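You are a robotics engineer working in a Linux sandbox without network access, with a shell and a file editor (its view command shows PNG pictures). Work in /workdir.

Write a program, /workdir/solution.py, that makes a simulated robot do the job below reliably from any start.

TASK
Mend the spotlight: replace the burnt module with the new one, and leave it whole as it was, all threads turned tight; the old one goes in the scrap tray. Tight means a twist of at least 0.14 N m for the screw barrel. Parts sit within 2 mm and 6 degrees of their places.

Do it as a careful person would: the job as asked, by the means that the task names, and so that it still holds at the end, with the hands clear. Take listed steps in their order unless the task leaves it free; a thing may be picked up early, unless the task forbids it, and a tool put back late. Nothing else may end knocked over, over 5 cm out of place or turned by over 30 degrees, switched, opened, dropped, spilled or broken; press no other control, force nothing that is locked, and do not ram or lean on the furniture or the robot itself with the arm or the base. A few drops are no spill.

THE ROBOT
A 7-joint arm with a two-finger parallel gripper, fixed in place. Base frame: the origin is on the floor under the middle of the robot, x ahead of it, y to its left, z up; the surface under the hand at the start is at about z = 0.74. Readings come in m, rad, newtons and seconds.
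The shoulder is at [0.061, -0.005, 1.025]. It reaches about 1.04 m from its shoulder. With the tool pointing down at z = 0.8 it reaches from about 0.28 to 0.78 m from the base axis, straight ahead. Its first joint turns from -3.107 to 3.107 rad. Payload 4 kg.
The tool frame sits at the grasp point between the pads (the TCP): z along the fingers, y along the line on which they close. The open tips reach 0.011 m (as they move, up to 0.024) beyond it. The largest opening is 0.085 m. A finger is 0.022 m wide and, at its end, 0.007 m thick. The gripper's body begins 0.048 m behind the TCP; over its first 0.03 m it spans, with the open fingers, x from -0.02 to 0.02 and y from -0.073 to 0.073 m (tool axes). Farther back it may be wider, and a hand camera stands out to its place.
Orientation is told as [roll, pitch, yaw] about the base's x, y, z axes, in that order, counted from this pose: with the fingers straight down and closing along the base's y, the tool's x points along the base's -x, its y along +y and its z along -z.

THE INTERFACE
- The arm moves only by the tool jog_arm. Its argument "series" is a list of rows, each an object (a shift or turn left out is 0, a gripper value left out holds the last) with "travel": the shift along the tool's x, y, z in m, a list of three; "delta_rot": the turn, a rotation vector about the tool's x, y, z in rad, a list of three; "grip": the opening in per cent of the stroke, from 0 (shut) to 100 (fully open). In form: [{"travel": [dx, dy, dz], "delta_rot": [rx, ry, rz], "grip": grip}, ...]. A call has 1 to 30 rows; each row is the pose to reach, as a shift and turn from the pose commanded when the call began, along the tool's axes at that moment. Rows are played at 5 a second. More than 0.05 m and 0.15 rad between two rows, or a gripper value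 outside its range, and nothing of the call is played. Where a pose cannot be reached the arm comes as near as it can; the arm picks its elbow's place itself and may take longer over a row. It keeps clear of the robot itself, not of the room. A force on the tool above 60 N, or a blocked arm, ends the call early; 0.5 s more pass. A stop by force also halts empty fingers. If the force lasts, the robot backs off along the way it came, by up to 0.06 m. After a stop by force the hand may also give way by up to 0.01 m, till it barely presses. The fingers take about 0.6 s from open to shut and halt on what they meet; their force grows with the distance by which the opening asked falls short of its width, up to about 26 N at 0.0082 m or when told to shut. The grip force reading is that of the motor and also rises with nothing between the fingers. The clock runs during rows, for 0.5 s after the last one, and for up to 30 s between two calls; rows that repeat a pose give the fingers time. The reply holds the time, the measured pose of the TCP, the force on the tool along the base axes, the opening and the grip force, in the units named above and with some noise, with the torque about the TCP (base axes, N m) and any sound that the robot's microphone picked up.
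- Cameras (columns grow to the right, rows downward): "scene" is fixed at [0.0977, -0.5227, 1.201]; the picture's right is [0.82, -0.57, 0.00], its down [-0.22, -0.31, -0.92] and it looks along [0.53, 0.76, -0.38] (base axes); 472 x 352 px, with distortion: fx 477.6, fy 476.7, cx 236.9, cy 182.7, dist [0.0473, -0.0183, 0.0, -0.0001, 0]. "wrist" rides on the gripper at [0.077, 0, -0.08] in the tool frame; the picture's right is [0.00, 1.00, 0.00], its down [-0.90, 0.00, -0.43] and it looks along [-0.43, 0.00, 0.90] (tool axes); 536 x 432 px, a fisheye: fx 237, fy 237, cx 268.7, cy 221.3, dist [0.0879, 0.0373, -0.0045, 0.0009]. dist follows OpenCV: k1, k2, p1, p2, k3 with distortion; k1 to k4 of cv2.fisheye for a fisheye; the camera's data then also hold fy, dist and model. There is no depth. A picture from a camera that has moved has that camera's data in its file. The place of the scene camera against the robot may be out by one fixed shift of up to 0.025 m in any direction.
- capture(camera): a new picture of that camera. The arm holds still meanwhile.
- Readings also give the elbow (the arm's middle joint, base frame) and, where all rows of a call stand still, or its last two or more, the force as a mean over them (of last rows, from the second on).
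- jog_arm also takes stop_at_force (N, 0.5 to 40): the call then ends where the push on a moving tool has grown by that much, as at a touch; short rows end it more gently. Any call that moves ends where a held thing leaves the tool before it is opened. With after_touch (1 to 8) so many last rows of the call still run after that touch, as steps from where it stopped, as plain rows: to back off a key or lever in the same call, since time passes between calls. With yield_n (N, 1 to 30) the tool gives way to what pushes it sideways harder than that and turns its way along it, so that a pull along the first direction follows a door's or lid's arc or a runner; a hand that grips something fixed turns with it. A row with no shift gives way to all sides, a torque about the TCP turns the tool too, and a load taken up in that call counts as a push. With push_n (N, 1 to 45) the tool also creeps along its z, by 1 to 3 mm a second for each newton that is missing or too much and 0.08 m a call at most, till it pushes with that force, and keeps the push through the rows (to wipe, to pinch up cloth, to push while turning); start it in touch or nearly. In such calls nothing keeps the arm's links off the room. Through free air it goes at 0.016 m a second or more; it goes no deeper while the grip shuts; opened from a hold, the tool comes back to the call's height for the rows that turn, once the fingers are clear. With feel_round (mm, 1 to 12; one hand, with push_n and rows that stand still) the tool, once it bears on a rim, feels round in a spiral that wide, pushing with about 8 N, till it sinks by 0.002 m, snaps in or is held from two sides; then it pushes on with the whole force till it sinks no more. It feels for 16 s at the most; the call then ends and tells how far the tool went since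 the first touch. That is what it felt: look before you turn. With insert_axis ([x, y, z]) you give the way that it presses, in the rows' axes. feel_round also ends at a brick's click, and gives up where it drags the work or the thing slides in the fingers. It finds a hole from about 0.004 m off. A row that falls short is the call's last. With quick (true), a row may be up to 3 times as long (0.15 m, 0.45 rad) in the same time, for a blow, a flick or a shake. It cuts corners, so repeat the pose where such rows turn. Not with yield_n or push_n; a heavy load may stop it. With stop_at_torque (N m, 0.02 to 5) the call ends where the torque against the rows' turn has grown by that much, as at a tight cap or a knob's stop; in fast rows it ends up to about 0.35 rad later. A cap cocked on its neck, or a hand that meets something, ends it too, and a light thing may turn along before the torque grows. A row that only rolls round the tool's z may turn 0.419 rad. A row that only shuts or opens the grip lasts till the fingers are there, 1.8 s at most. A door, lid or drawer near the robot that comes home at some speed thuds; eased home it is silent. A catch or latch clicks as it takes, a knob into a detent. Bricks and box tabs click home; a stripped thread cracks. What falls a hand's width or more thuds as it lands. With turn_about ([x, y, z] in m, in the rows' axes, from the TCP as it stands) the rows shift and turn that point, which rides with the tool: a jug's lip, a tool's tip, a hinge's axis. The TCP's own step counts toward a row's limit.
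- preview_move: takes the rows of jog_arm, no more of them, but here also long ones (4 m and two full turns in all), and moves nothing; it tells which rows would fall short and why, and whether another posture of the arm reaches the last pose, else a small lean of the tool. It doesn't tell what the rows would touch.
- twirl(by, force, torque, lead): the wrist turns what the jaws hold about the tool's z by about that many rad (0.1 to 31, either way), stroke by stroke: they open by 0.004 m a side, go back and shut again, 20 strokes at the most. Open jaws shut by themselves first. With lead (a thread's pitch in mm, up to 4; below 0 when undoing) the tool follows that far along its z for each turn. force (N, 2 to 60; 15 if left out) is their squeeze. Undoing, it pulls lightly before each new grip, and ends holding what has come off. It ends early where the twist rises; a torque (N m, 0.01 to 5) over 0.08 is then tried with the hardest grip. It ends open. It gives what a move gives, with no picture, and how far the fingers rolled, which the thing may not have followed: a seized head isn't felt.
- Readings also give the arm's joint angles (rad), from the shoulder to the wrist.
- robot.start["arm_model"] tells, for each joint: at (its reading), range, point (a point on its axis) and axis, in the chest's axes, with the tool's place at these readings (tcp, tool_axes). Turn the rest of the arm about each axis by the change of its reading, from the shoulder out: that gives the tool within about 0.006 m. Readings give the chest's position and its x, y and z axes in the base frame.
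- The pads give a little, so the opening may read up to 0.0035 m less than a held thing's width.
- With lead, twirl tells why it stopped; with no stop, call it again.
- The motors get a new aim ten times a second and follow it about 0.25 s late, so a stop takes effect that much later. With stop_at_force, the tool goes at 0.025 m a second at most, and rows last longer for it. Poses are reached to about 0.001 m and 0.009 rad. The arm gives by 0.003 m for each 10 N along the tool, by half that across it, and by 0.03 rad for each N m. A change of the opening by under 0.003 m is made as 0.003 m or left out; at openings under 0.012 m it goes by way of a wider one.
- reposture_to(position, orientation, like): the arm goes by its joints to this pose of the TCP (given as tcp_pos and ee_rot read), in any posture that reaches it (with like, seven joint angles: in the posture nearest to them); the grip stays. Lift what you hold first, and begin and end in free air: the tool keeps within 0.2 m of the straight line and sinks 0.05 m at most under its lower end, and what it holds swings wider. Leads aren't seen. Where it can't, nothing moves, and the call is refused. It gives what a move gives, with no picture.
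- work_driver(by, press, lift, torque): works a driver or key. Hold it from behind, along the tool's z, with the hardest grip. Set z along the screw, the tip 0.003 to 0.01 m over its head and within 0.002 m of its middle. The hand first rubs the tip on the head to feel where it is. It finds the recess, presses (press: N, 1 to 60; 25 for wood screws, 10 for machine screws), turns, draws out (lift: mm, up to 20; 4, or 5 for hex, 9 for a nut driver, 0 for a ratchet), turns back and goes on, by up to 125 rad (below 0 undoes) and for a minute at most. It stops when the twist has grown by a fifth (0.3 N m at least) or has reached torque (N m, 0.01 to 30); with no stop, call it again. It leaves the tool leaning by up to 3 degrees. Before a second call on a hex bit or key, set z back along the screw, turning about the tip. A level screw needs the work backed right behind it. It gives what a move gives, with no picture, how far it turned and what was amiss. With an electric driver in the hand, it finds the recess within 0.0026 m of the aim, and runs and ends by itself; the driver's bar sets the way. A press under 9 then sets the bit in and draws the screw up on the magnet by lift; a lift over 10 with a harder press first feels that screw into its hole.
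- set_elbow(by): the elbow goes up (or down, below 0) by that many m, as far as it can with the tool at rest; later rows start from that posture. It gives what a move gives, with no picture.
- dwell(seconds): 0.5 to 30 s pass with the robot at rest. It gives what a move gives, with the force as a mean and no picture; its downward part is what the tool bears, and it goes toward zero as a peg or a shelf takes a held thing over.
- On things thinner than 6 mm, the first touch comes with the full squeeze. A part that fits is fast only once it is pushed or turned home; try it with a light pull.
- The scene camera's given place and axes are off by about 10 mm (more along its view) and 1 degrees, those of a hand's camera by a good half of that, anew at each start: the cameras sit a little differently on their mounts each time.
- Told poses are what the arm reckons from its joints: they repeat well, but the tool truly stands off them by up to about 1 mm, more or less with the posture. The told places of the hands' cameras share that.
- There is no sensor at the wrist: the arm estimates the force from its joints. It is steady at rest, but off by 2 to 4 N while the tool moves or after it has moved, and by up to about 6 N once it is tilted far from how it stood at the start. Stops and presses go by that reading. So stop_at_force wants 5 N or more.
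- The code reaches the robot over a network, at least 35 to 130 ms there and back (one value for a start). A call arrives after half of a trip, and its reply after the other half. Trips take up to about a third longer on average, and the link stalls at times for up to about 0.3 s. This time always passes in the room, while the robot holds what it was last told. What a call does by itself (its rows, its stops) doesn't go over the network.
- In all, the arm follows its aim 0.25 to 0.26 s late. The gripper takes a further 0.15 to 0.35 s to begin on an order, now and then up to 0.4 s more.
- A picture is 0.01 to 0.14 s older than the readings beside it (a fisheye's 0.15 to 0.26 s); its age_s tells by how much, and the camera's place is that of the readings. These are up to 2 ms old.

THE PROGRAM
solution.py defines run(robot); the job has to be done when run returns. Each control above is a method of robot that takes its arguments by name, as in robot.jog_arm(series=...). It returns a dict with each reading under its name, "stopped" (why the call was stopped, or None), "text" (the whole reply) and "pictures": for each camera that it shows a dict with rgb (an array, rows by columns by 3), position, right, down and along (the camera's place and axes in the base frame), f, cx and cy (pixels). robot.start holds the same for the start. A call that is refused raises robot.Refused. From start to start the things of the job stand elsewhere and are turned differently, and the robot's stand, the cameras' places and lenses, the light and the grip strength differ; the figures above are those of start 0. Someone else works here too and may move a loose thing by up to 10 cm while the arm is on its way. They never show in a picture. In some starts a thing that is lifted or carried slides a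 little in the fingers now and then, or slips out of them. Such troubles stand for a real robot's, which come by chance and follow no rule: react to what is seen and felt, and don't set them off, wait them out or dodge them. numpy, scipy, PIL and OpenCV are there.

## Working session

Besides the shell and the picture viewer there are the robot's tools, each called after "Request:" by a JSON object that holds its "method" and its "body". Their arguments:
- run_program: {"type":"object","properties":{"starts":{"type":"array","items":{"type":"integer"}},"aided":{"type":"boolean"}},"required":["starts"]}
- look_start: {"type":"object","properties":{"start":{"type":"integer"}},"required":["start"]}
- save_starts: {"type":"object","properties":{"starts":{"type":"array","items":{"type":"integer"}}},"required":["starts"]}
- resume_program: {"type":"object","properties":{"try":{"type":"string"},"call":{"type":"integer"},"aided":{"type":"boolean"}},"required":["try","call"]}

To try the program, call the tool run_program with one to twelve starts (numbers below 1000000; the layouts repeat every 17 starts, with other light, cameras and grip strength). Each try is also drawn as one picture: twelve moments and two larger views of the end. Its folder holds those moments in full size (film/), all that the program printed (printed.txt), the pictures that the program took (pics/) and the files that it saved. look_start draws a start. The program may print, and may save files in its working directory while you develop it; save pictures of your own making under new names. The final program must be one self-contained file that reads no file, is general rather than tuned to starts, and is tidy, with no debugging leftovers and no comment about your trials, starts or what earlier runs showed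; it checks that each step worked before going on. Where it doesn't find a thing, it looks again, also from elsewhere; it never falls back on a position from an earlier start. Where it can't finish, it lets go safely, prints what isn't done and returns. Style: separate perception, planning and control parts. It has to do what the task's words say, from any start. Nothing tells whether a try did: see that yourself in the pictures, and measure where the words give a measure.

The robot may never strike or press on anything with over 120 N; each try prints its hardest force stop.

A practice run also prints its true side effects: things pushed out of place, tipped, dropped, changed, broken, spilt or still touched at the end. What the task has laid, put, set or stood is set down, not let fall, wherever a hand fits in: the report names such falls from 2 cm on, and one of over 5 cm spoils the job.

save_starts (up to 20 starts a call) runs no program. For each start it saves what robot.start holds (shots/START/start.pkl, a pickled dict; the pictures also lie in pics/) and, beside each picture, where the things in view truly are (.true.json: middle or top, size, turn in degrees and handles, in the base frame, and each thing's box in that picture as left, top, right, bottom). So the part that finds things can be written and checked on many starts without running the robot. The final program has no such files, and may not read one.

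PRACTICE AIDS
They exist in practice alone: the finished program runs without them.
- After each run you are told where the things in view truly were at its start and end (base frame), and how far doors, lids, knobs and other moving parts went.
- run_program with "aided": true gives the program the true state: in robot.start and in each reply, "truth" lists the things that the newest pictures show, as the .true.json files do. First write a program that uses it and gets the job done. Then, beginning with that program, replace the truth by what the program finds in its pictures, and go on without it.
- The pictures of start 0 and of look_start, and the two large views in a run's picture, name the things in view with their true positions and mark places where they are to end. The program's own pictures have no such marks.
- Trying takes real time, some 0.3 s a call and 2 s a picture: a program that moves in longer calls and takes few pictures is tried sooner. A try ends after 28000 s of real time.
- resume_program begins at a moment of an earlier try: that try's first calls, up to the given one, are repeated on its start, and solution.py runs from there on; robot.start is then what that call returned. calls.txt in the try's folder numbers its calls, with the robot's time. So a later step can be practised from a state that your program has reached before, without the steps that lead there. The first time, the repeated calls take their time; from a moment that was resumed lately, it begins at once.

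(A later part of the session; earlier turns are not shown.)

```bash
cd /workdir && cp -r src src_023 && python3 dev/ev.py runs/023*/log.txt; grep -n "module clamp" runs/023_start119/log.txt | tail -40 | cut -c1-220
```

```text
023_start119 high 2.5@c165;
023_start124 p10 barrel@shut_on dx0.0 dz1.6 dt-0.3; high 2.0@c165;
023_start125 p10 barrel@shut_on dx0.2 dz0.8 dt-0.3; high 2.4@c165;
('fit', 'burnt module') 3 0.77:119/v42 v43 0.77:124/v42 v43 0.84:125/v42 v43
('hand', 'burnt module') 15 0.64:119/p44 0.67:125/p44 0.73:119/p45 0.73:124/p44 0.76:119/p46
('hand', 'screw barrel') 30 0.77:119/p10 0.81:125/p10 0.82:125/p89 0.83:119/p12 0.83:124/p10
142: 186.0 c118  > move  module clamp park
143: 186.0 c118   > pick  module clamp
144: 186.0 c118    > take_hold  module clamp
145: 186.0 c118     > locate  module clamp
146: 186.0 c118      > sight  module clamp <642.5 129.2 823.8 y-90.0 t0.0>
147: 190.9 c121       = search_level module clamp (v33) 0.8238 [0.6425 0.1292 0.8238] 0.0200 (..) -> 0.94<642.7 129.0 823.9 y-89.7 t0.0>
149: 190.9 c121      = plan_grip  module clamp <642.7 129.0 823.9 y-89.7 t0.0> -> <642.7 129.0 840.1 y-89.7 t180.0> o44
151: 193.6 c124        fit module clamp (v33 v34) <642.7 129.0 823.9 y-89.7 t0.0> -> 0.94<642.7 129.0 823.8 y-89.7 t0.0>
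153: 193.6 c124     = plan_grip  module clamp <642.7 129.0 823.8 y-89.7 t0.0> -> <642.7 129.0 840.0 y-89.7 t180.0> o44
156: 196.3 c126    > shut_on  module clamp <642.7 129.0 823.8 y-89.7 t0.0>
158: 198.1 c128     = find_in_hand  p35 module clamp <-0.5 -0.0 16.9 y-0.0 t179.9> -> (0.94<-0.8 -0.1 16.5 y0.2 t179.9> False)
164: 203.8 c134    = find_in_hand  p37 module clamp <-0.8 -0.1 16.5 y0.2 t179.9> -> (0.88<-0.8 -0.2 16.5 y0.1 t180.0> False)
166: 203.8 c134    = plan_setting  module clamp <-0.8 -0.1 16.5 y0.2 t179.9> <422.7 14.0 747.8 y-90.0 t0.0> [..] -> <422.7 14.0 747.8 y-90.0 t0.0>
167: 207.2 c136    = find_in_hand  p38 module clamp <-0.8 -0.1 16.5 y0.2 t179.9> -> (0.91<-0.8 -0.2 16.5 y0.2 t179.9> False)
170: 213.1 c139     = find_in_hand  p39 module clamp <-0.8 -0.1 16.5 y0.2 t179.9> -> (0.97<-0.8 -0.2 16.5 y0.1 t180.0> False)
174: 216.4 c141     = find_in_hand  p40 module clamp <-0.8 -0.1 16.5 y0.2 t179.9> -> (0.95<-0.8 -0.2 16.5 y0.1 t179.9> False)
179: 217.8 c142    > confirm  module clamp <423.1 13.2 748.4 y-89.9 t0.0> 0.0050
180: 219.1 c144     = search_level module clamp (v41) 0.7484 [0.4231 0.0132 0.7484] 0.0080 (..) -> 1.00<423.1 13.4 748.4 y-90.0 t0.0>
267: 283.6 c192  > move  module clamp install
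268: 283.6 c192   > pick  module clamp
269: 283.6 c192    > take_hold  module clamp
270: 283.6 c192     > locate  module clamp
271: 283.6 c192      > sight  module clamp <423.1 13.4 748.4 y-90.0 t0.0>
272: 288.3 c195       = search_level module clamp (v59) 0.7484 [0.4231 0.0134 0.7484] 0.0200 (..) -> 1.00<423.0 13.0 748.2 y-89.7 t0.0>
274: 288.3 c195      = plan_grip  module clamp <423.0 13.0 748.2 y-89.7 t0.0> -> <423.0 13.0 764.4 y-89.7 t180.0> o44
276: 293.8 c198        fit module clamp (v59 v60) <423.0 13.0 748.2 y-89.7 t0.0> -> 1.00<423.0 12.9 747.5 y-89.8 t0.0>
278: 293.8 c198     = plan_grip  module clamp <423.0 12.9 747.5 y-89.8 t0.0> -> <423.0 12.9 763.7 y-89.8 t180.0> o44
281: 296.5 c200    > shut_on  module clamp <423.0 12.9 747.5 y-89.8 t0.0>
283: 298.2 c202     = find_in_hand  p61 module clamp <-0.3 0.0 15.6 y-0.0 t179.9> -> (0.98<-0.4 -0.2 15.2 y0.3 t179.7> False)
284: 301.9 c205    = find_in_hand  p62 module clamp <-0.4 -0.2 15.2 y0.3 t179.7> -> (0.94<-0.3 -0.2 15.2 y0.3 t179.5> False)
286: 301.9 c205    > locate_seat  module clamp
288: 305.0 c207      = find_in_hand  p63 module clamp <-0.4 -0.2 15.2 y0.3 t179.7> -> (0.93<-0.3 -0.2 15.2 y0.3 t179.6> False)
292: 305.0 c207    = plan_setting  module clamp <-0.4 -0.2 15.2 y0.3 t179.7> <643.0 129.3 823.8 y-90.6 t0.0> (0.0000 3.1416) -> <643.0 129.3 823.8 y-90.6 t0.0>
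295: 307.9 c210     = find_in_hand  p64 module clamp <-0.4 -0.2 15.2 y0.3 t179.7> -> (0.91<-0.3 -0.2 15.2 y0.3 t179.6> False)
299: 311.0 c212     = find_in_hand  p65 module clamp <-0.4 -0.2 15.2 y0.3 t179.7> -> (0.90<-0.3 -0.2 15.1 y0.3 t179.5> False)
303: 315.4 c215     = find_in_hand  p66 module clamp <-0.4 -0.2 15.2 y0.3 t179.7> -> (0.86<-0.2 -0.2 15.1 y0.2 t179.6> False)
307: 317.6 c216    > confirm  module clamp <643.0 129.3 823.8 y-90.6 t0.0> 0.0020
308: 318.9 c218     = search_level module clamp (v67) 0.8238 [0.643  0.1293 0.8238] 0.0080 (..) -> 0.94<642.1 128.7 823.9 y-90.3 t0.0>
329: 335.4 c230     > sight  module clamp <642.5 129.0 823.8 y-90.6 t0.0>
331: 338.6 c232      = search_level module clamp (v72) 0.8238 [0.6425 0.129  0.8238] 0.0200 (..) -> 0.94<642.7 129.3 823.8 y-90.1 t0.0>
```

Request:
{"method": "run_program", "body": {"starts": [126,127,128,129,130,131,132,133,134,135,136,137], "aided": true}}

```text
start 126: the program ran to its end; ended at 519 s after 357 calls; force stops 0; side effects: none; picture: runs/024_start126/film.png
truly, at the start (base frame, m): module middle [0.652, 0.43, 0.759], turned -90.0 degrees; frosted lens middle [0.692, 0.23, 0.852], turned -90.0 degrees; screw barrel middle [0.692, 0.23, 0.829], turned -90.0 degrees; scrap tray top [0.66, 0.014, 0.744], turned -69.0 degrees; spotlight body middle [0.692, 0.23, 0.784], turned -90.0 degrees
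truly, at the end (base frame, m): frosted lens middle [0.691, 0.23, 0.852], turned -95.0 degrees; screw barrel middle [0.692, 0.23, 0.829], turned 33.0 degrees; burnt module middle [0.661, 0.015, 0.745], turned -89.0 degrees; scrap tray top [0.66, 0.014, 0.744], turned -69.0 degrees; spotlight body middle [0.692, 0.23, 0.784], turned -91.0 degrees; scrap tray middle [0.66, 0.014, 0.755], turned -69.0 degrees; leaflet middle [0.901, 0.344, 0.873], turned -78.0 degrees
The screw barrel stalls at a twist of 0.35 N m.
The spotlight is mended and tight, and the burnt module is in the scrap tray.

start 127: the program ran to its end; ended at 536 s after 363 calls; force stops 0; side effects: none; picture: runs/024_start127/film.png
truly, at the start (base frame, m): module middle [0.602, 0.331, 0.759], turned -89.0 degrees; frosted lens middle [0.642, 0.13, 0.852], turned -90.0 degrees; screw barrel middle [0.642, 0.13, 0.829], turned -90.0 degrees; scrap tray top [0.753, -0.115, 0.744], turned -91.0 degrees; bulb body middle [0.602, -0.362, 0.78], turned 0.0 degrees; bulb body middle [0.602, -0.44, 0.78], turned 0.0 degrees; bulb driver middle [0.687, -0.362, 0.761], turned -90.0 degrees; bulb body middle [0.602, -0.518, 0.78], turned 0.0 degrees; scrap tray middle [0.753, -0.115, 0.755], turned -91.0 degrees; bulb driver middle [0.687, -0.518, 0.761], turned -90.0 degrees
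truly, at the end (base frame, m): frosted lens middle [0.642, 0.13, 0.852], turned -95.0 degrees; screw barrel middle [0.642, 0.13, 0.829], turned 33.0 degrees; burnt module middle [0.754, -0.115, 0.745], turned -90.0 degrees; scrap tray top [0.754, -0.115, 0.744], turned -91.0 degrees; spotlight body middle [0.642, 0.13, 0.784], turned -91.0 degrees; leaflet middle [0.855, 0.206, 0.873], turned -101.0 degrees
The screw barrel stalls at a twist of 0.38 N m.
The spotlight is mended and tight, and the burnt module is in the scrap tray.

start 128: the program ran to its end; ended at 345 s after 219 calls; force stops 0; side effects: spot burnt is still touched; picture: runs/024_start128/film.png
truly, at the start (base frame, m): module middle [0.652, 0.28, 0.759], turned -90.0 degrees; frosted lens middle [0.692, 0.08, 0.852], turned -90.0 degrees; screw barrel middle [0.692, 0.08, 0.829], turned -90.0 degrees; scrap tray top [0.7, -0.128, 0.744], turned -128.0 degrees; spotlight body middle [0.692, 0.08, 0.784], turned -90.0 degrees; scrap tray middle [0.7, -0.128, 0.755], turned -128.0 degrees
truly, at the end (base frame, m): module middle [0.652, 0.28, 0.759], turned -90.0 degrees; reflector cup middle [0.548, -0.065, 0.756], turned -90.0 degrees; frosted lens middle [0.578, 0.175, 0.746], turned -90.0 degrees; module clamp middle [0.473, 0.145, 0.744], turned -90.0 degrees; screw barrel middle [0.547, 0.056, 0.773], turned 34.0 degrees; burnt module middle [0.53, 0.201, 0.981], turned -89.0 degrees; scrap tray top [0.703, -0.128, 0.744], turned -128.0 degrees; spotlight body middle [0.692, 0.081, 0.784], turned -90.0 degrees; scrap tray middle [0.703, -0.128, 0.755], turned -128.0 degrees
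Trying again: the module clamp is still fast on the body.
Trying again: something is in the way in the scrap tray.
Trying again: the hand met something on its way down.
Trying again: the hand met something on its way down.
Trying again: the hand met something on its way down.
Trying again: the hand met something on its way down.
Stopping: the burnt module couldn't be moved in 5 attempts.
While letting go: the hand met something on its way down.
Not done: put the burnt module in the scrap tray; fit the new module; fit the module clamp; fit the reflector cup; fit the frosted lens; fit the screw barrel; check the scrap tray; take the hand away.

start 129: the program ran to its end; ended at 548 s after 374 calls; force stops 0; side effects: none; picture: runs/024_start129/film.png
truly, at the start (base frame, m): module middle [0.552, 0.38, 0.759], turned -90.0 degrees; frosted lens middle [0.592, 0.18, 0.852], turned -90.0 degrees; screw barrel middle [0.592, 0.18, 0.829], turned -90.0 degrees; scrap tray top [0.552, -0.05, 0.744], turned -63.0 degrees; scrap tray middle [0.552, -0.05, 0.755], turned -63.0 degrees; bulb body middle [0.552, -0.312, 0.78], turned 0.0 degrees; bulb body middle [0.552, -0.39, 0.78], turned 0.0 degrees; bulb driver middle [0.637, -0.312, 0.761], turned -90.0 degrees
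truly, at the end (base frame, m): frosted lens middle [0.591, 0.179, 0.852], turned -89.0 degrees; screw barrel middle [0.592, 0.18, 0.829], turned 35.0 degrees; burnt module middle [0.552, -0.05, 0.745], turned -90.0 degrees; scrap tray top [0.552, -0.05, 0.744], turned -63.0 degrees; spotlight body middle [0.592, 0.18, 0.784], turned -91.0 degrees; leaflet middle [0.805, 0.17, 0.873], turned -87.0 degrees; scrap tray middle [0.552, -0.05, 0.755], turned -63.0 degrees
Trying again: the arm was stopped on its way.
The screw barrel stalls at a twist of 0.34 N m.
The spotlight is mended and tight, and the burnt module is in the scrap tray.

start 130: the program ran to its end; ended at 492 s after 352 calls; force stops 0; side effects: none; picture: runs/024_start130/film.png
truly, at the start (base frame, m): module middle [0.602, 0.38, 0.759], turned -90.0 degrees; frosted lens middle [0.642, 0.18, 0.852], turned -90.0 degrees; screw barrel middle [0.642, 0.18, 0.829], turned -90.0 degrees; scrap tray top [0.654, -0.078, 0.744], turned -98.0 degrees; spotlight body middle [0.642, 0.18, 0.784], turned -90.0 degrees
truly, at the end (base frame, m): frosted lens middle [0.642, 0.18, 0.852], turned -89.0 degrees; screw barrel middle [0.642, 0.18, 0.829], turned 35.0 degrees; burnt module middle [0.654, -0.078, 0.745], turned -91.0 degrees; scrap tray top [0.654, -0.078, 0.744], turned -98.0 degrees; spotlight body middle [0.642, 0.18, 0.784], turned -91.0 degrees; scrap tray middle [0.654, -0.078, 0.755], turned -98.0 degrees; leaflet middle [0.898, 0.06, 0.873], turned -94.0 degrees
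The screw barrel stalls at a twist of 0.34 N m.
The spotlight is mended and tight, and the burnt module is in the scrap tray.

start 131: the program ran to its end; ended at 535 s after 376 calls; force stops 0; side effects: none; picture: runs/024_start131/film.png
truly, at the start (base frame, m): module middle [0.602, 0.33, 0.759], turned -90.0 degrees; frosted lens middle [0.642, 0.13, 0.852], turned -90.0 degrees; screw barrel middle [0.642, 0.13, 0.829], turned -90.0 degrees; scrap tray top [0.665, -0.04, 0.744], turned -100.0 degrees; spotlight body middle [0.642, 0.13, 0.784], turned -90.0 degrees
truly, at the end (base frame, m): frosted lens middle [0.642, 0.131, 0.852], turned -85.0 degrees; screw barrel middle [0.642, 0.13, 0.829], turned 33.0 degrees; burnt module middle [0.666, -0.04, 0.745], turned -90.0 degrees; scrap tray top [0.666, -0.04, 0.744], turned -100.0 degrees; spotlight body middle [0.642, 0.13, 0.784], turned -91.0 degrees; scrap tray middle [0.666, -0.04, 0.755], turned -100.0 degrees; leaflet middle [0.918, 0.134, 0.873], turned -73.0 degrees
The screw barrel stalls at a twist of 0.34 N m.
The spotlight is mended and tight, and the burnt module is in the scrap tray.

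start 132: the program ran to its end; ended at 533 s after 353 calls; force stops 0; side effects: none; picture: runs/024_start132/film.png
truly, at the start (base frame, m): module middle [0.652, 0.38, 0.759], turned -90.0 degrees; frosted lens middle [0.692, 0.18, 0.852], turned -90.0 degrees; screw barrel middle [0.692, 0.18, 0.829], turned -90.0 degrees; scrap tray top [0.749, -0.014, 0.744], turned -85.0 degrees
truly, at the end (base frame, m): frosted lens middle [0.691, 0.18, 0.852], turned -89.0 degrees; screw barrel middle [0.692, 0.18, 0.829], turned 33.0 degrees; burnt module middle [0.749, -0.014, 0.745], turned -90.0 degrees; scrap tray top [0.75, -0.014, 0.744], turned -85.0 degrees; spotlight body middle [0.692, 0.18, 0.784], turned -91.0 degrees; scrap tray middle [0.75, -0.014, 0.755], turned -85.0 degrees
The screw barrel stalls at a twist of 0.39 N m.
The spotlight is mended and tight, and the burnt module is in the scrap tray.

start 133: the program ran to its end; ended at 509 s after 355 calls; force stops 0; side effects: none; picture: runs/024_start133/film.png
truly, at the start (base frame, m): module middle [0.702, 0.28, 0.759], turned -90.0 degrees; frosted lens middle [0.742, 0.08, 0.852], turned -90.0 degrees; screw barrel middle [0.742, 0.08, 0.829], turned -90.0 degrees; scrap tray top [0.734, -0.188, 0.744], turned -82.0 degrees
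truly, at the end (base frame, m): frosted lens middle [0.742, 0.08, 0.852], turned -90.0 degrees; screw barrel middle [0.742, 0.08, 0.829], turned 32.0 degrees; burnt module middle [0.735, -0.188, 0.745], turned -90.0 degrees; scrap tray top [0.735, -0.188, 0.744], turned -82.0 degrees; spotlight body middle [0.742, 0.08, 0.784], turned -91.0 degrees
The screw barrel stalls at a twist of 0.29 N m.
The spotlight is mended and tight, and the burnt module is in the scrap tray.

start 134: the program ran to its end; ended at 516 s after 357 calls; force stops 0; side effects: none; picture: runs/024_start134/film.png
truly, at the start (base frame, m): module middle [0.652, 0.43, 0.759], turned -90.0 degrees; frosted lens middle [0.692, 0.23, 0.852], turned -90.0 degrees; screw barrel middle [0.692, 0.23, 0.829], turned -90.0 degrees; scrap tray top [0.603, 0.049, 0.744], turned -111.0 degrees; scrap tray middle [0.603, 0.049, 0.755], turned -111.0 degrees; bulb body middle [0.652, -0.262, 0.78], turned 0.0 degrees
truly, at the end (base frame, m): frosted lens middle [0.692, 0.231, 0.852], turned -89.0 degrees; screw barrel middle [0.692, 0.23, 0.829], turned 32.0 degrees; burnt module middle [0.604, 0.048, 0.745], turned -90.0 degrees; scrap tray top [0.603, 0.049, 0.744], turned -111.0 degrees; spotlight body middle [0.692, 0.23, 0.784], turned -91.0 degrees; scrap tray middle [0.603, 0.049, 0.755], turned -111.0 degrees
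The screw barrel stalls at a twist of 0.45 N m.
The spotlight is mended and tight, and the burnt module is in the scrap tray.

start 135: the program ran to its end; ended at 54 s after 31 calls; force stops 0; side effects: none; picture: runs/024_start135/film.png
truly, at the start (base frame, m): module middle [0.652, 0.38, 0.759], turned -90.0 degrees; frosted lens middle [0.692, 0.18, 0.852], turned -90.0 degrees; screw barrel middle [0.692, 0.18, 0.829], turned -90.0 degrees; scrap tray top [0.585, -0.062, 0.744], turned -123.0 degrees; scrap tray middle [0.585, -0.062, 0.755], turned -123.0 degrees; bulb body middle [0.652, -0.312, 0.78], turned 0.0 degrees
truly, at the end (base frame, m): module middle [0.652, 0.38, 0.759], turned -90.0 degrees; frosted lens middle [0.692, 0.18, 0.852], turned -90.0 degrees; screw barrel middle [0.692, 0.18, 0.829], turned -90.0 degrees; scrap tray top [0.585, -0.062, 0.744], turned -123.0 degrees; spotlight body middle [0.692, 0.18, 0.784], turned -90.0 degrees; scrap tray middle [0.585, -0.062, 0.755], turned -123.0 degrees
Stopping: there is no scrap tray in sight.
Not done: find the spotlight, the new module and the scrap tray; take off the screw barrel; take off the frosted lens; take off the reflector cup; take off the module clamp; put the burnt module in the scrap tray; fit the new module; fit the module clamp; fit the reflector cup; fit the frosted lens; fit the screw barrel; check the scrap tray; take the hand away.

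start 136: the program ran to its end; ended at 547 s after 361 calls; force stops 0; side effects: none; picture: runs/024_start136/film.png
truly, at the start (base frame, m): module middle [0.602, 0.33, 0.759], turned -90.0 degrees; frosted lens middle [0.642, 0.13, 0.852], turned -90.0 degrees; screw barrel middle [0.642, 0.13, 0.829], turned -90.0 degrees; scrap tray top [0.549, -0.117, 0.744], turned -114.0 degrees; spotlight body middle [0.642, 0.13, 0.784], turned -90.0 degrees
truly, at the end (base frame, m): frosted lens middle [0.642, 0.13, 0.852], turned -83.0 degrees; screw barrel middle [0.642, 0.13, 0.829], turned 33.0 degrees; burnt module middle [0.549, -0.115, 0.745], turned -90.0 degrees; scrap tray top [0.549, -0.117, 0.744], turned -114.0 degrees; spotlight body middle [0.642, 0.13, 0.784], turned -91.0 degrees; leaflet middle [0.851, 0.18, 0.873], turned -95.0 degrees; scrap tray middle [0.549, -0.117, 0.755], turned -114.0 degrees
The screw barrel stalls at a twist of 0.45 N m.
The spotlight is mended and tight, and the burnt module is in the scrap tray.

start 137: the program ran to its end; ended at 531 s after 361 calls; force stops 0; side effects: none; picture: runs/024_start137/film.png
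truly, at the start (base frame, m): module middle [0.702, 0.23, 0.759], turned -90.0 degrees; frosted lens middle [0.742, 0.03, 0.852], turned -90.0 degrees; screw barrel middle [0.742, 0.03, 0.829], turned -90.0 degrees; scrap tray top [0.641, -0.239, 0.744], turned -128.0 degrees; spotlight body middle [0.742, 0.03, 0.784], turned -90.0 degrees
truly, at the end (base frame, m): frosted lens middle [0.742, 0.03, 0.852], turned -91.0 degrees; screw barrel middle [0.742, 0.03, 0.829], turned 32.0 degrees; burnt module middle [0.641, -0.239, 0.745], turned -90.0 degrees; scrap tray top [0.642, -0.239, 0.744], turned -128.0 degrees; spotlight body middle [0.742, 0.03, 0.784], turned -91.0 degrees
The screw barrel stalls at a twist of 0.28 N m.
The spotlight is mended and tight, and the burnt module is in the scrap tray.
```

```bash
cd /workdir && python3 dev/ev.py runs/024*/log.txt; grep -n "" runs/024_start128/log.txt | sed -n 140,330p | cut -c1-250
```

```text
024_start126 p12 barrel@shut_on dx0.1 dz1.3 dt-0.1;
024_start127
024_start128 p10 barrel@shut_on dx0.0 dz1.1 dt-0.4; p19 lens@shut_on dx0.0 dz-1.6 dt-0.1; 
   205.4 c134    !! RAISE pick the module clamp is still fast on the body p49 module@shut_on dx-10.4 dz-4.8 dt-34.3; high 15.6@c185; high 15.7@c187; 
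   272.0 c187    !! RAISE scrap something is in the way in the scrap tray 
   287.4 c193      !! RAISE line_up the hand met something on its way down 
   300.7 c199      !! RAISE line_up the hand met something on its way down 
   313.9 c205      !! RAISE line_up the hand met something on its way down 
   327.2 c211      !! RAISE line_up the hand met something on its way down 
   327.2 c211   !! RAISE move the burnt module couldn't be moved in 5 attempts 
   340.4 c217      !! RAISE line_up the hand met something on its way down
024_start129 high 2.2@c165; p62 clamp@shut_on dx-0.1 dz2.4 dt-0.3; 
   388.7 c274    !! RAISE pick the arm was stopped on its way
024_start130
024_start131 high 1.9@c179;
024_start132 p38 clamp@park dx-0.1 dz4.2 dt0.1; p88 barrel@sight dx0.0 dz2.5 dt0.0;
024_start133 p10 barrel@shut_on dx0.0 dz1.8 dt-0.3; p62 clamp@shut_on dx-0.2 dz-1.5 dt-0.2;
024_start134 high 2.0@c169;
024_start135 
   46.2 c26    !! RAISE survey there is no scrap tray in sight
024_start136 p14 barrel@shut_on dx-0.0 dz1.0 dt-0.4; p23 lens@shut_on dx-0.1 dz1.5 dt-0.1; p33 cup@park dx-0.1 dz-2.9 dt0.0; high 2.4@c174;
024_start137 p14 barrel@shut_on dx0.0 dz0.9 dt-0.2;
('fit', 'burnt module') 11 0.7:136/v46 v47 0.74:126/v44 v45 0.76:133/v42 v43 0.78:131/v48 v49 0.78:132/v42 v43
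('fit', 'module clamp') 23 0.0:131/v66 v67 0.92:129/v33 v34 0.92:134/v35 v36 0.94:126/v35 v36 0.94:132/v33 v34
('hand', 'burnt module') 63 0.62:126/p47 0.62:136/p48 0.67:126/p46 0.68:126/p49 0.68:128/p48
('hand', 'frosted lens') 105 0.68:131/p90 0.69:126/p81 0.72:132/p79 0.77:136/p83 0.78:126/p21
('hand', 'new module') 50 0.73:129/p57 0.73:130/p57 0.74:136/p61 0.78:129/p54 0.79:132/p57
('hand', 'reflector cup') 105 0.79:129/p31 0.81:129/p30 0.81:137/p34 0.82:129/p71 0.83:133/p72
('hand', 'screw barrel') 106 0.75:126/p12 0.75:130/p10 0.75:136/p14 0.76:126/p92 0.76:136/p19
('sight', 'burnt module') 31 0.72:136/v46 0.74:126/v44 0.78:131/v48 0.78:132/v42 0.8:127/v46
('sight', 'screw barrel') 33 0.0:129/v87 0.9:127/v96 0.91:126/v10 0.91:129/v8 0.91:133/v93
140: 186.9 c116    > confirm  reflector cup <548.5 -64.8 771.3 y-89.9 t0.1> 0.0050
141: 188.1 c118     = search_level reflector cup (v32) 0.7713 [ 0.5485 -0.0648  0.7713] 0.0080 (..) -> 0.95<548.7 -64.8 771.5 y-90.0 t0.0>
142: 188.1 c118  > move  module clamp park
143: 188.1 c118   > pick  module clamp
144: 188.1 c118    > take_hold  module clamp
145: 188.1 c118     > locate  module clamp
146: 188.1 c118      > sight  module clamp <693.2 79.9 825.6 y-90.0 t0.0>
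147: 191.9 c121       = search_level module clamp (v33) 0.8256 [0.6932 0.0799 0.8256] 0.0200 (..) -> 1.00<693.1 79.3 825.8 y-90.1 t0.0>
148: 191.9 c121      = sight -> (<693.1 79.3 825.8 y-90.1 t0.0> v33)
149: 191.9 c121      = plan_grip  module clamp <693.1 79.3 825.8 y-90.1 t0.0> -> <693.1 79.3 842.0 y-90.1 t180.0> o44
150: 194.4 c123         . jog_arm {'stop_at_force': 10.0} [693.4  78.7 861.3] [-0.002, -0.002, -1.573] F [1.4, -0.5, -0.6] T [0.02, -0.01, 0.02] w 0.0439 0.1   
151: 194.4 c124        fit module clamp (v33 v34) <693.1 79.3 825.8 y-90.1 t0.0> -> 0.98<693.1 79.3 825.4 y-89.9 t0.0>
152: 194.4 c124     = locate -> <693.1 79.3 825.4 y-89.9 t0.0>
153: 194.4 c124     = plan_grip  module clamp <693.1 79.3 825.4 y-89.9 t0.0> -> <693.1 79.3 841.6 y-89.9 t180.0> o44
154: 196.9 c126        . jog_arm {'stop_at_force': 8.0} [693.2  78.7 841.5] [-0.002, -0.002, -1.574] F [0.6, 0.8, 1.7] T [-0.02, -0.05, 0.1] w 0.0439 0.0   
155: 196.9 c126    = take_hold -> <693.1 79.3 825.4 y-89.9 t0.0>
156: 196.9 c126    > shut_on  module clamp <693.1 79.3 825.4 y-89.9 t0.0>
157: 198.2 c127        . jog_arm {} [692.8  78.8 841.9] [-0.004, -0.002, -1.567] F [-1.2, 0.8, 1.6] T [0.06, -0.06, 0.03] w 0.03 30.1   
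158: 198.2 c128     = find_in_hand  p35 module clamp <0.5 0.0 16.5 y-0.0 t179.9> -> (0.96<0.7 -0.1 16.6 y0.4 t179.9> False)
159: 198.2 c128    > unsnap 
160: 199.5 c129        . jog_arm {} [692.7  78.9 841.6] [-0.004, -0.002, -1.618] F [0.3, 0.6, 0.1] T [0.05, 0.16, 0.27] w 0.03 29.4 HEARD pop  
161: 202.2 c131    > body_rise 
162: 202.2 c132       fit body's block (v36) <693.1 79.3 810.0 y-89.9 t0.0> -> 0.46<694.3 79.9 811.9 y-90.5 t0.0>
163: 202.2 c132    = body_rise -> 0.0079
164: 204.3 c133       . jog_arm {'stop_at_force': 10.0} [693.3  79.  843. ] [0.0, 0.002, -1.569] F [-0.8, -0.4, 2.8] T [0.15, -0.07, 0.04] w 0.03 30.2   
165: 204.3 c133    > let_go 
166: 205.4 c134        . jog_arm {} [693.4  79.1 841.4] [0.0, 0.002, -1.569] F [0.9, -0.2, -0.8] T [0.26, -0.08, 0.2] w 0.0446 0.0   
167: 205.4 c134    = let_go -> <693.2 79.7 826.4 y-90.2 t0.1>
168: 205.4 c134    !! RAISE pick the module clamp is still fast on the body
169: 205.4 c134   > recover 
170: 207.0 c135       . dwell  [693.4  79.1 841.4] [0.0, 0.002, -1.569] F [0.9, -0.2, -0.8] T [0.27, -0.08, 0.21] w 0.0446 0.0   
171: 208.0 c136       . jog_arm {} [693.4  79.1 841.4] [0.0, 0.002, -1.569] F [0.8, -0.2, -0.8] T [0.27, -0.08, 0.2] w 0.0515 0.1   
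172: 209.1 c137   > pick  module clamp
173: 209.1 c137    > take_hold  module clamp
174: 209.1 c137     > locate  module clamp
175: 209.1 c137      > sight  module clamp <693.2 79.7 826.4 y-90.2 t0.1>
176: 210.7 c139       = search_level module clamp (v37) 0.8264 [0.6932 0.0797 0.8264] 0.0200 (..) -> 0.95<693.1 79.8 826.3 y-90.0 t0.0>
177: 210.7 c139      = sight -> (<693.1 79.8 826.3 y-90.0 t0.0> v37)
178: 210.7 c139      = plan_grip  module clamp <693.1 79.8 826.3 y-90.0 t0.0> -> <693.1 79.8 842.6 y-90.0 t180.0> o44
179: 213.2 c141         . jog_arm {'stop_at_force': 10.0} [693.2  79.9 861.8] [0.0, 0.0, -1.569] F [0.4, 0.2, 0.8] T [0.11, -0.08, 0.16] w 0.0446 0.1   
180: 213.2 c142        fit module clamp (v37 v38) <693.1 79.8 826.3 y-90.0 t0.0> -> 0.95<693.1 79.8 826.6 y-90.1 t0.0>
181: 213.2 c142     = locate -> <693.1 79.8 826.6 y-90.1 t0.0>
182: 213.2 c142     = plan_grip  module clamp <693.1 79.8 826.6 y-90.1 t0.0> -> <693.1 79.8 842.8 y-90.1 t180.0> o44
183: 215.7 c144        . jog_arm {'stop_at_force': 8.0} [693.5  79.6 842.9] [0.0, 0.0, -1.569] F [0.0, 0.4, -0.7] T [0.03, -0.2, 0.01] w 0.0446 0.1   
184: 215.7 c144    = take_hold -> <693.1 79.8 826.6 y-90.1 t0.0>
185: 215.7 c144    > shut_on  module clamp <693.1 79.8 826.6 y-90.1 t0.0>
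186: 216.8 c145        . jog_arm {} [693.3  79.7 843. ] [0.0, 0.0, -1.569] F [-0.8, 0.4, -0.8] T [0.03, -0.17, 0.11] w 0.03 30.2   
187: 216.8 c146     = find_in_hand  p39 module clamp <0.2 -0.0 16.5 y-0.0 t179.9> -> (0.94<0.2 -0.1 16.3 y0.3 t179.8> False)
188: 216.8 c146    > unsnap 
189: 227.3 c152    > body_rise 
190: 227.3 c153       fit body's block (v40) <693.1 79.8 810.1 y-90.1 t0.0> -> 0.47<692.3 79.3 804.7 y-89.3 t0.0>
191: 227.3 c153    = body_rise -> 0.0006
192: 228.6 c155    = find_in_hand  p41 module clamp <0.2 -0.1 16.3 y0.3 t179.8> -> (0.91<0.2 -0.1 16.3 y0.3 t179.7> False)
193: 228.6 c155   > park 
194: 228.6 c155    = plan_setting  module clamp <0.2 -0.1 16.3 y0.3 t179.8> <473.1 144.8 749.6 y-90.0 t0.0> [..] -> <473.1 144.8 749.6 y-90.0 t0.0>
195: 231.2 c157    = find_in_hand  p42 module clamp <0.2 -0.1 16.3 y0.3 t179.8> -> (0.93<0.2 -0.1 16.4 y0.2 t179.7> False)
196: 231.2 c157    > line_up  <473.1 144.8 749.6 y-90.0 t0.0> 0.0120
197: 236.9 c159        . jog_arm {'stop_at_force': 10.0} [473.2 144.6 780. ] [0.002, 0.002, -1.564] F [0.6, 0.7, -1.3] T [0.06, 0.1, 0.25] w 0.03 30.0   
198: 236.9 c160     = find_in_hand  p43 module clamp <0.2 -0.1 16.3 y0.3 t179.8> -> (0.96<0.2 -0.1 16.4 y0.1 t179.7> False)
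199: 236.9 c160    = line_up -> v43
200: 236.9 c160    > lower  <473.1 144.8 749.6 y-90.0 t0.0>
201: 240.2 c161        . jog_arm {'stop_at_force': 6.0} [473.4 144.5 765.3] [0.002, 0.002, -1.564] F [0.8, -0.2, -0.4] T [-0.1, 0.11, -0.08] w 0.03 30.2  stopped in row 13: the force on the tool changed by as much as was asked; the commanded po 
202: 240.2 c162     = find_in_hand  p44 module clamp <0.2 -0.1 16.3 y0.3 t179.8> -> (0.97<0.2 -0.1 16.4 y0.1 t179.6> False)
203: 240.2 c162    = lower -> -0.0006
204: 240.2 c162    > let_go 
205: 241.5 c163        . jog_arm {} [473.5 144.5 765.3] [0.002, 0.002, -1.564] F [0.9, -0.1, -0.7] T [-0.11, 0.1, -0.07] w 0.0446 0.1   
206: 241.5 c163    = let_go -> <473.3 144.7 749.0 y-89.9 t0.1>
207: 241.5 c163    > confirm  module clamp <473.3 144.7 749.0 y-89.9 t0.1> 0.0050
208: 242.7 c165     = search_level module clamp (v45) 0.7490 [0.4733 0.1447 0.749 ] 0.0080 (..) -> 1.00<473.4 144.8 749.0 y-89.6 t0.0>
209: 242.7 c165  > move  burnt module scrap
210: 242.7 c165   > pick  burnt module
211: 242.7 c165    > take_hold  burnt module
212: 242.7 c165     > locate  burnt module
213: 242.7 c165      > sight  burnt module <693.1 79.8 816.6 y-90.1 t0.0>
214: 247.3 c168       = search_level burnt module (v46) 0.8166 [0.6931 0.0798 0.8166] 0.0200 (..) -> 0.84<693.3 79.9 816.7 y-89.0 t0.0>
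215: 247.3 c168      = sight -> (<693.3 79.9 816.7 y-89.0 t0.0> v46)
216: 247.3 c168      = plan_grip  burnt module <693.3 79.9 816.7 y-89.0 t0.0> -> <693.3 79.9 834.6 y-89.0 t180.0> o42
217: 250.1 c170         . jog_arm {'stop_at_force': 10.0} [693.5  79.5 852.4] [-0.004, 0.002, -1.553] F [1.1, 0.9, -1.1] T [-0.11, -0.05, -0.06] w 0.0413 0.1   
218: 250.1 c171        fit burnt module (v46 v47) <693.3 79.9 816.7 y-89.0 t0.0> -> 0.85<693.3 79.9 816.3 y-89.1 t0.0>
219: 250.1 c171     = locate -> <693.3 79.9 816.3 y-89.1 t0.0>
220: 250.1 c171     = plan_grip  burnt module <693.3 79.9 816.3 y-89.1 t0.0> -> <693.3 79.9 834.2 y-89.1 t180.0> o42
221: 252.5 c173        . jog_arm {'stop_at_force': 8.0} [693.6  80.  833.8] [-0.004, 0.002, -1.553] F [-0.1, 0.1, 0.9] T [-0.1, -0.26, 0.19] w 0.0413 0.1   
222: 252.5 c173    = take_hold -> <693.3 79.9 816.3 y-89.1 t0.0>
223: 252.5 c173    > shut_on  burnt module <693.3 79.9 816.3 y-89.1 t0.0>
224: 253.7 c174        . jog_arm {} [693.2  79.7 834.3] [-0.002, -0.002, -1.562] F [-1.0, 0.4, 1.9] T [0.18, -0.14, -0.1] w 0.0281 29.7   
225: 253.7 c175     = find_in_hand  p48 burnt module <0.2 0.0 17.9 y-0.0 t179.9> -> (0.68<0.0 -0.1 18.1 y0.1 t179.9> False)
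226: 256.6 c178    = find_in_hand  p49 burnt module <0.0 -0.1 18.1 y0.1 t179.9> -> (1.00<-10.4 -0.1 13.3 y0.2 t145.6> True)
227: 256.6 c178   > scrap 
228: 256.6 c178    > locate_tray 
229: 256.6 c178     > sight  scrap tray <703.1 -131.3 770.0 y-128.2 t0.0>
230: 259.7 c180      = find_in_hand  p50 burnt module <-10.4 -0.1 13.3 y0.2 t145.6> -> (0.93<-10.3 -0.1 13.4 y0.2 t145.6> False)
231: 259.7 c180      = search_level scrap tray (v50) 0.7700 [ 0.7031 -0.1313  0.77  ] 0.0200 (..) -> 1.00<700.2 -128.4 770.0 y-128.4 t0.0>
232: 259.7 c180     = sight -> (<700.2 -128.4 770.0 y-128.4 t0.0> v50)
233: 259.7 c180    = locate_tray -> <700.2 -128.4 770.0 y-128.4 t0.0>
234: 259.7 c180    = plan_scrapping  <-10.4 -0.1 13.3 y0.2 t145.6> -> <698.6 -128.1 744.7 y179.0 t24.1>
235: 259.7 c180    > line_up  <698.6 -128.1 744.7 y179.0 t24.1> 0.0450
236: 267.8 c182        . jog_arm {'stop_at_force': 10.0} [ 710.9 -127.4  800.5] [0.079, -0.188, 3.112] F [0.7, 1.6, -0.7] T [-0.02, 0.09, 0.22] w 0.0281 29.7   
237: 267.8 c183     = find_in_hand  p51 burnt module <-10.4 -0.1 13.3 y0.2 t145.6> -> (1.00<-10.4 -0.1 13.3 y0.2 t145.6> False)
238: 267.8 c183    = line_up -> v51
239: 267.8 c183      fit scrap tray (v51) <700.2 -128.4 770.0 y-128.4 t0.0> -> 0.86<699.0 -128.6 770.5 y-128.4 t0.0>
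240: 267.8 c183    > lower  <698.6 -128.1 744.7 y179.0 t24.1>
241: 270.3 c184        . jog_arm {'stop_at_force': 8.0} [ 711.3 -127.6  771.3] [0.077, -0.188, 3.112] F [-0.5, 0.3, 0.8] T [0.04, -0.21, -0.13] w 0.0281 30.2  stopped in row 8: the force on the tool changed by as much as was asked; the commanded pos 
242: 270.3 c185     = find_in_hand  p52 burnt module <-10.4 -0.1 13.3 y0.2 t145.6> -> (1.00<-10.4 -0.1 13.3 y0.2 t145.6> False)
243: 270.3 c185    = lower -> 0.0156
244: 270.3 c185    > lower  <698.6 -128.1 744.7 y179.0 t24.1>
245: 272.0 c186        . jog_arm {'stop_at_force': 6.0} [ 712.  -127.6  771.4] [0.077, -0.188, 3.112] F [-0.4, 0.7, 0.3] T [0.07, -0.12, -0.11] w 0.0281 30.2  stopped in row 5: the force on the tool changed by as much as was asked; the commanded pos 
246: 272.0 c187     = find_in_hand  p53 burnt module <-10.4 -0.1 13.3 y0.2 t145.6> -> (1.00<-10.4 -0.1 13.3 y0.2 t145.6> False)
247: 272.0 c187    = lower -> 0.0157
248: 272.0 c187    !! RAISE scrap something is in the way in the scrap tray
249: 272.0 c187   > recover 
250: 273.6 c188       . dwell  [ 712.1 -127.6  771.4] [0.077, -0.188, 3.112] F [-0.5, 0.9, 0.5] T [0.06, -0.11, -0.1] w 0.0281 30.0   
251: 275.4 c189    > park 
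252: 275.4 c189     = plan_setting  burnt module <-10.4 -0.1 13.3 y0.2 t145.6> <518.1 264.8 743.6 y-90.0 t0.0> [..] -> <518.1 264.8 743.6 y-90.0 t0.0>
253: 280.0 c191     = find_in_hand  p54 burnt module <-10.4 -0.1 13.3 y0.2 t145.6> -> (0.93<-10.4 -0.1 13.3 y0.2 t145.6> False)
254: 280.0 c191     > line_up  <518.1 264.8 743.6 y-90.0 t0.0> 0.0120
255: 287.4 c193         . jog_arm {'stop_at_force': 10.0} [518.6 280.8 768.2] [-0.007, -0.602, -1.565] F [-2.0, -0.5, -0.3] T [0.45, -0.44, 0.36] w 0.0281 29.5  stopped in row 21: the force on the tool changed by as much as was asked; the commanded p
256: 287.4 c193      !! RAISE line_up the hand met something on its way down
257: 287.4 c193   > recover 
258: 289.0 c194       . dwell  [518.7 280.9 768.3] [0.0, -0.607, -1.57] F [-2.2, -0.5, -0.3] T [0.44, -0.38, 0.43] w 0.0281 29.6   
259: 290.8 c195    > park 
260: 290.8 c195     = plan_setting  burnt module <-10.4 -0.1 13.3 y0.2 t145.6> <518.1 264.8 743.6 y-90.0 t0.0> [..] -> <518.1 264.8 743.6 y-90.0 t0.0>
261: 293.2 c197     = find_in_hand  p55 burnt module <-10.4 -0.1 13.3 y0.2 t145.6> -> (0.93<-10.3 -0.1 13.4 y0.2 t145.6> False)
262: 293.2 c197     > line_up  <518.1 264.8 743.6 y-90.0 t0.0> 0.0120
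263: 300.7 c199         . jog_arm {'stop_at_force': 10.0} [518.1 280.5 767.8] [0.0, -0.599, -1.568] F [-0.5, -0.7, 1.3] T [0.18, -0.05, 0.15] w 0.0281 29.7  stopped in row 21: the force on the tool changed by as much as was asked; the commanded po 
264: 300.7 c199      !! RAISE line_up the hand met something on its way down
265: 300.7 c199   > recover 
266: 302.3 c200       . dwell  [518.2 280.6 767.8] [0.0, -0.599, -1.568] F [-0.3, -0.5, 0.8] T [0.18, -0.06, 0.15] w 0.0281 29.7   
267: 304.1 c201    > park 
268: 304.1 c201     = plan_setting  burnt module <-10.4 -0.1 13.3 y0.2 t145.6> <518.1 264.8 743.6 y-90.0 t0.0> [..] -> <518.1 264.8 743.6 y-90.0 t0.0>
269: 306.4 c203     = find_in_hand  p56 burnt module <-10.4 -0.1 13.3 y0.2 t145.6> -> (0.93<-10.3 -0.1 13.4 y0.2 t145.6> False)
270: 306.4 c203     > line_up  <518.1 264.8 743.6 y-90.0 t0.0> 0.0120
271: 313.9 c205         . jog_arm {'stop_at_force': 10.0} [518.1 281.1 767.8] [0.002, -0.602, -1.569] F [-2.0, -1.1, 2.2] T [0.33, -0.44, 0.18] w 0.0281 29.9  stopped in row 21: the force on the tool changed by as much as was asked; the commanded po 
272: 313.9 c205      !! RAISE line_up the hand met something on its way down
273: 313.9 c205   > recover 
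274: 315.5 c206       . dwell  [518.1 281.2 767.8] [0.002, -0.6, -1.569] F [-1.8, -0.9, 1.7] T [0.33, -0.43, 0.17] w 0.0281 29.6   
275: 317.2 c207    > park 
276: 317.2 c207     = plan_setting  burnt module <-10.4 -0.1 13.3 y0.2 t145.6> <518.1 264.8 743.6 y-90.0 t0.0> [..] -> <518.1 264.8 743.6 y-90.0 t0.0>
277: 319.6 c209     = find_in_hand  p57 burnt module <-10.4 -0.1 13.3 y0.2 t145.6> -> (1.00<-10.3 -0.1 13.4 y0.2 t145.6> False)
278: 319.6 c209     > line_up  <518.1 264.8 743.6 y-90.0 t0.0> 0.0120
279: 327.2 c211         . jog_arm {'stop_at_force': 10.0} [517.8 281.1 767.6] [-0.002, -0.604, -1.569] F [-0.8, -1.2, 0.9] T [0.31, -0.15, 0.09] w 0.0281 29.6  stopped in row 21: the force on the tool changed by as much as was asked; the commanded po
280: 327.2 c211      !! RAISE line_up the hand met something on its way down
281: 327.2 c211   !! RAISE move the burnt module couldn't be moved in 5 attempts
282: 327.2 c211  > give_up 
283: 327.2 c211   > recover 
284: 328.7 c212       . dwell  [517.9 281.2 767.6] [0.0, -0.604, -1.569] F [-0.7, -1.2, 0.4] T [0.32, -0.16, 0.09] w 0.0281 29.7   
285: 330.5 c213    > park 
286: 330.5 c213     = plan_setting  burnt module <-10.4 -0.1 13.3 y0.2 t145.6> <518.1 264.8 743.6 y-90.0 t0.0> [..] -> <518.1 264.8 743.6 y-90.0 t0.0>
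287: 332.9 c215     = find_in_hand  p58 burnt module <-10.4 -0.1 13.3 y0.2 t145.6> -> (0.93<-10.3 -0.1 13.4 y0.2 t145.6> False)
288: 332.9 c215     > line_up  <518.1 264.8 743.6 y-90.0 t0.0> 0.0120
289: 340.4 c217         . jog_arm {'stop_at_force': 10.0} [518.1 280.5 767.6] [-0.004, -0.599, -1.569] F [-0.9, 0.0, 1.5] T [0.18, -0.12, 0.26] w 0.0281 30.0  stopped in row 21: the force on the tool changed by as much as was asked; the commanded po 
290: 340.4 c217      !! RAISE line_up the hand met something on its way down
291: 340.4 c217   > withdraw 
```

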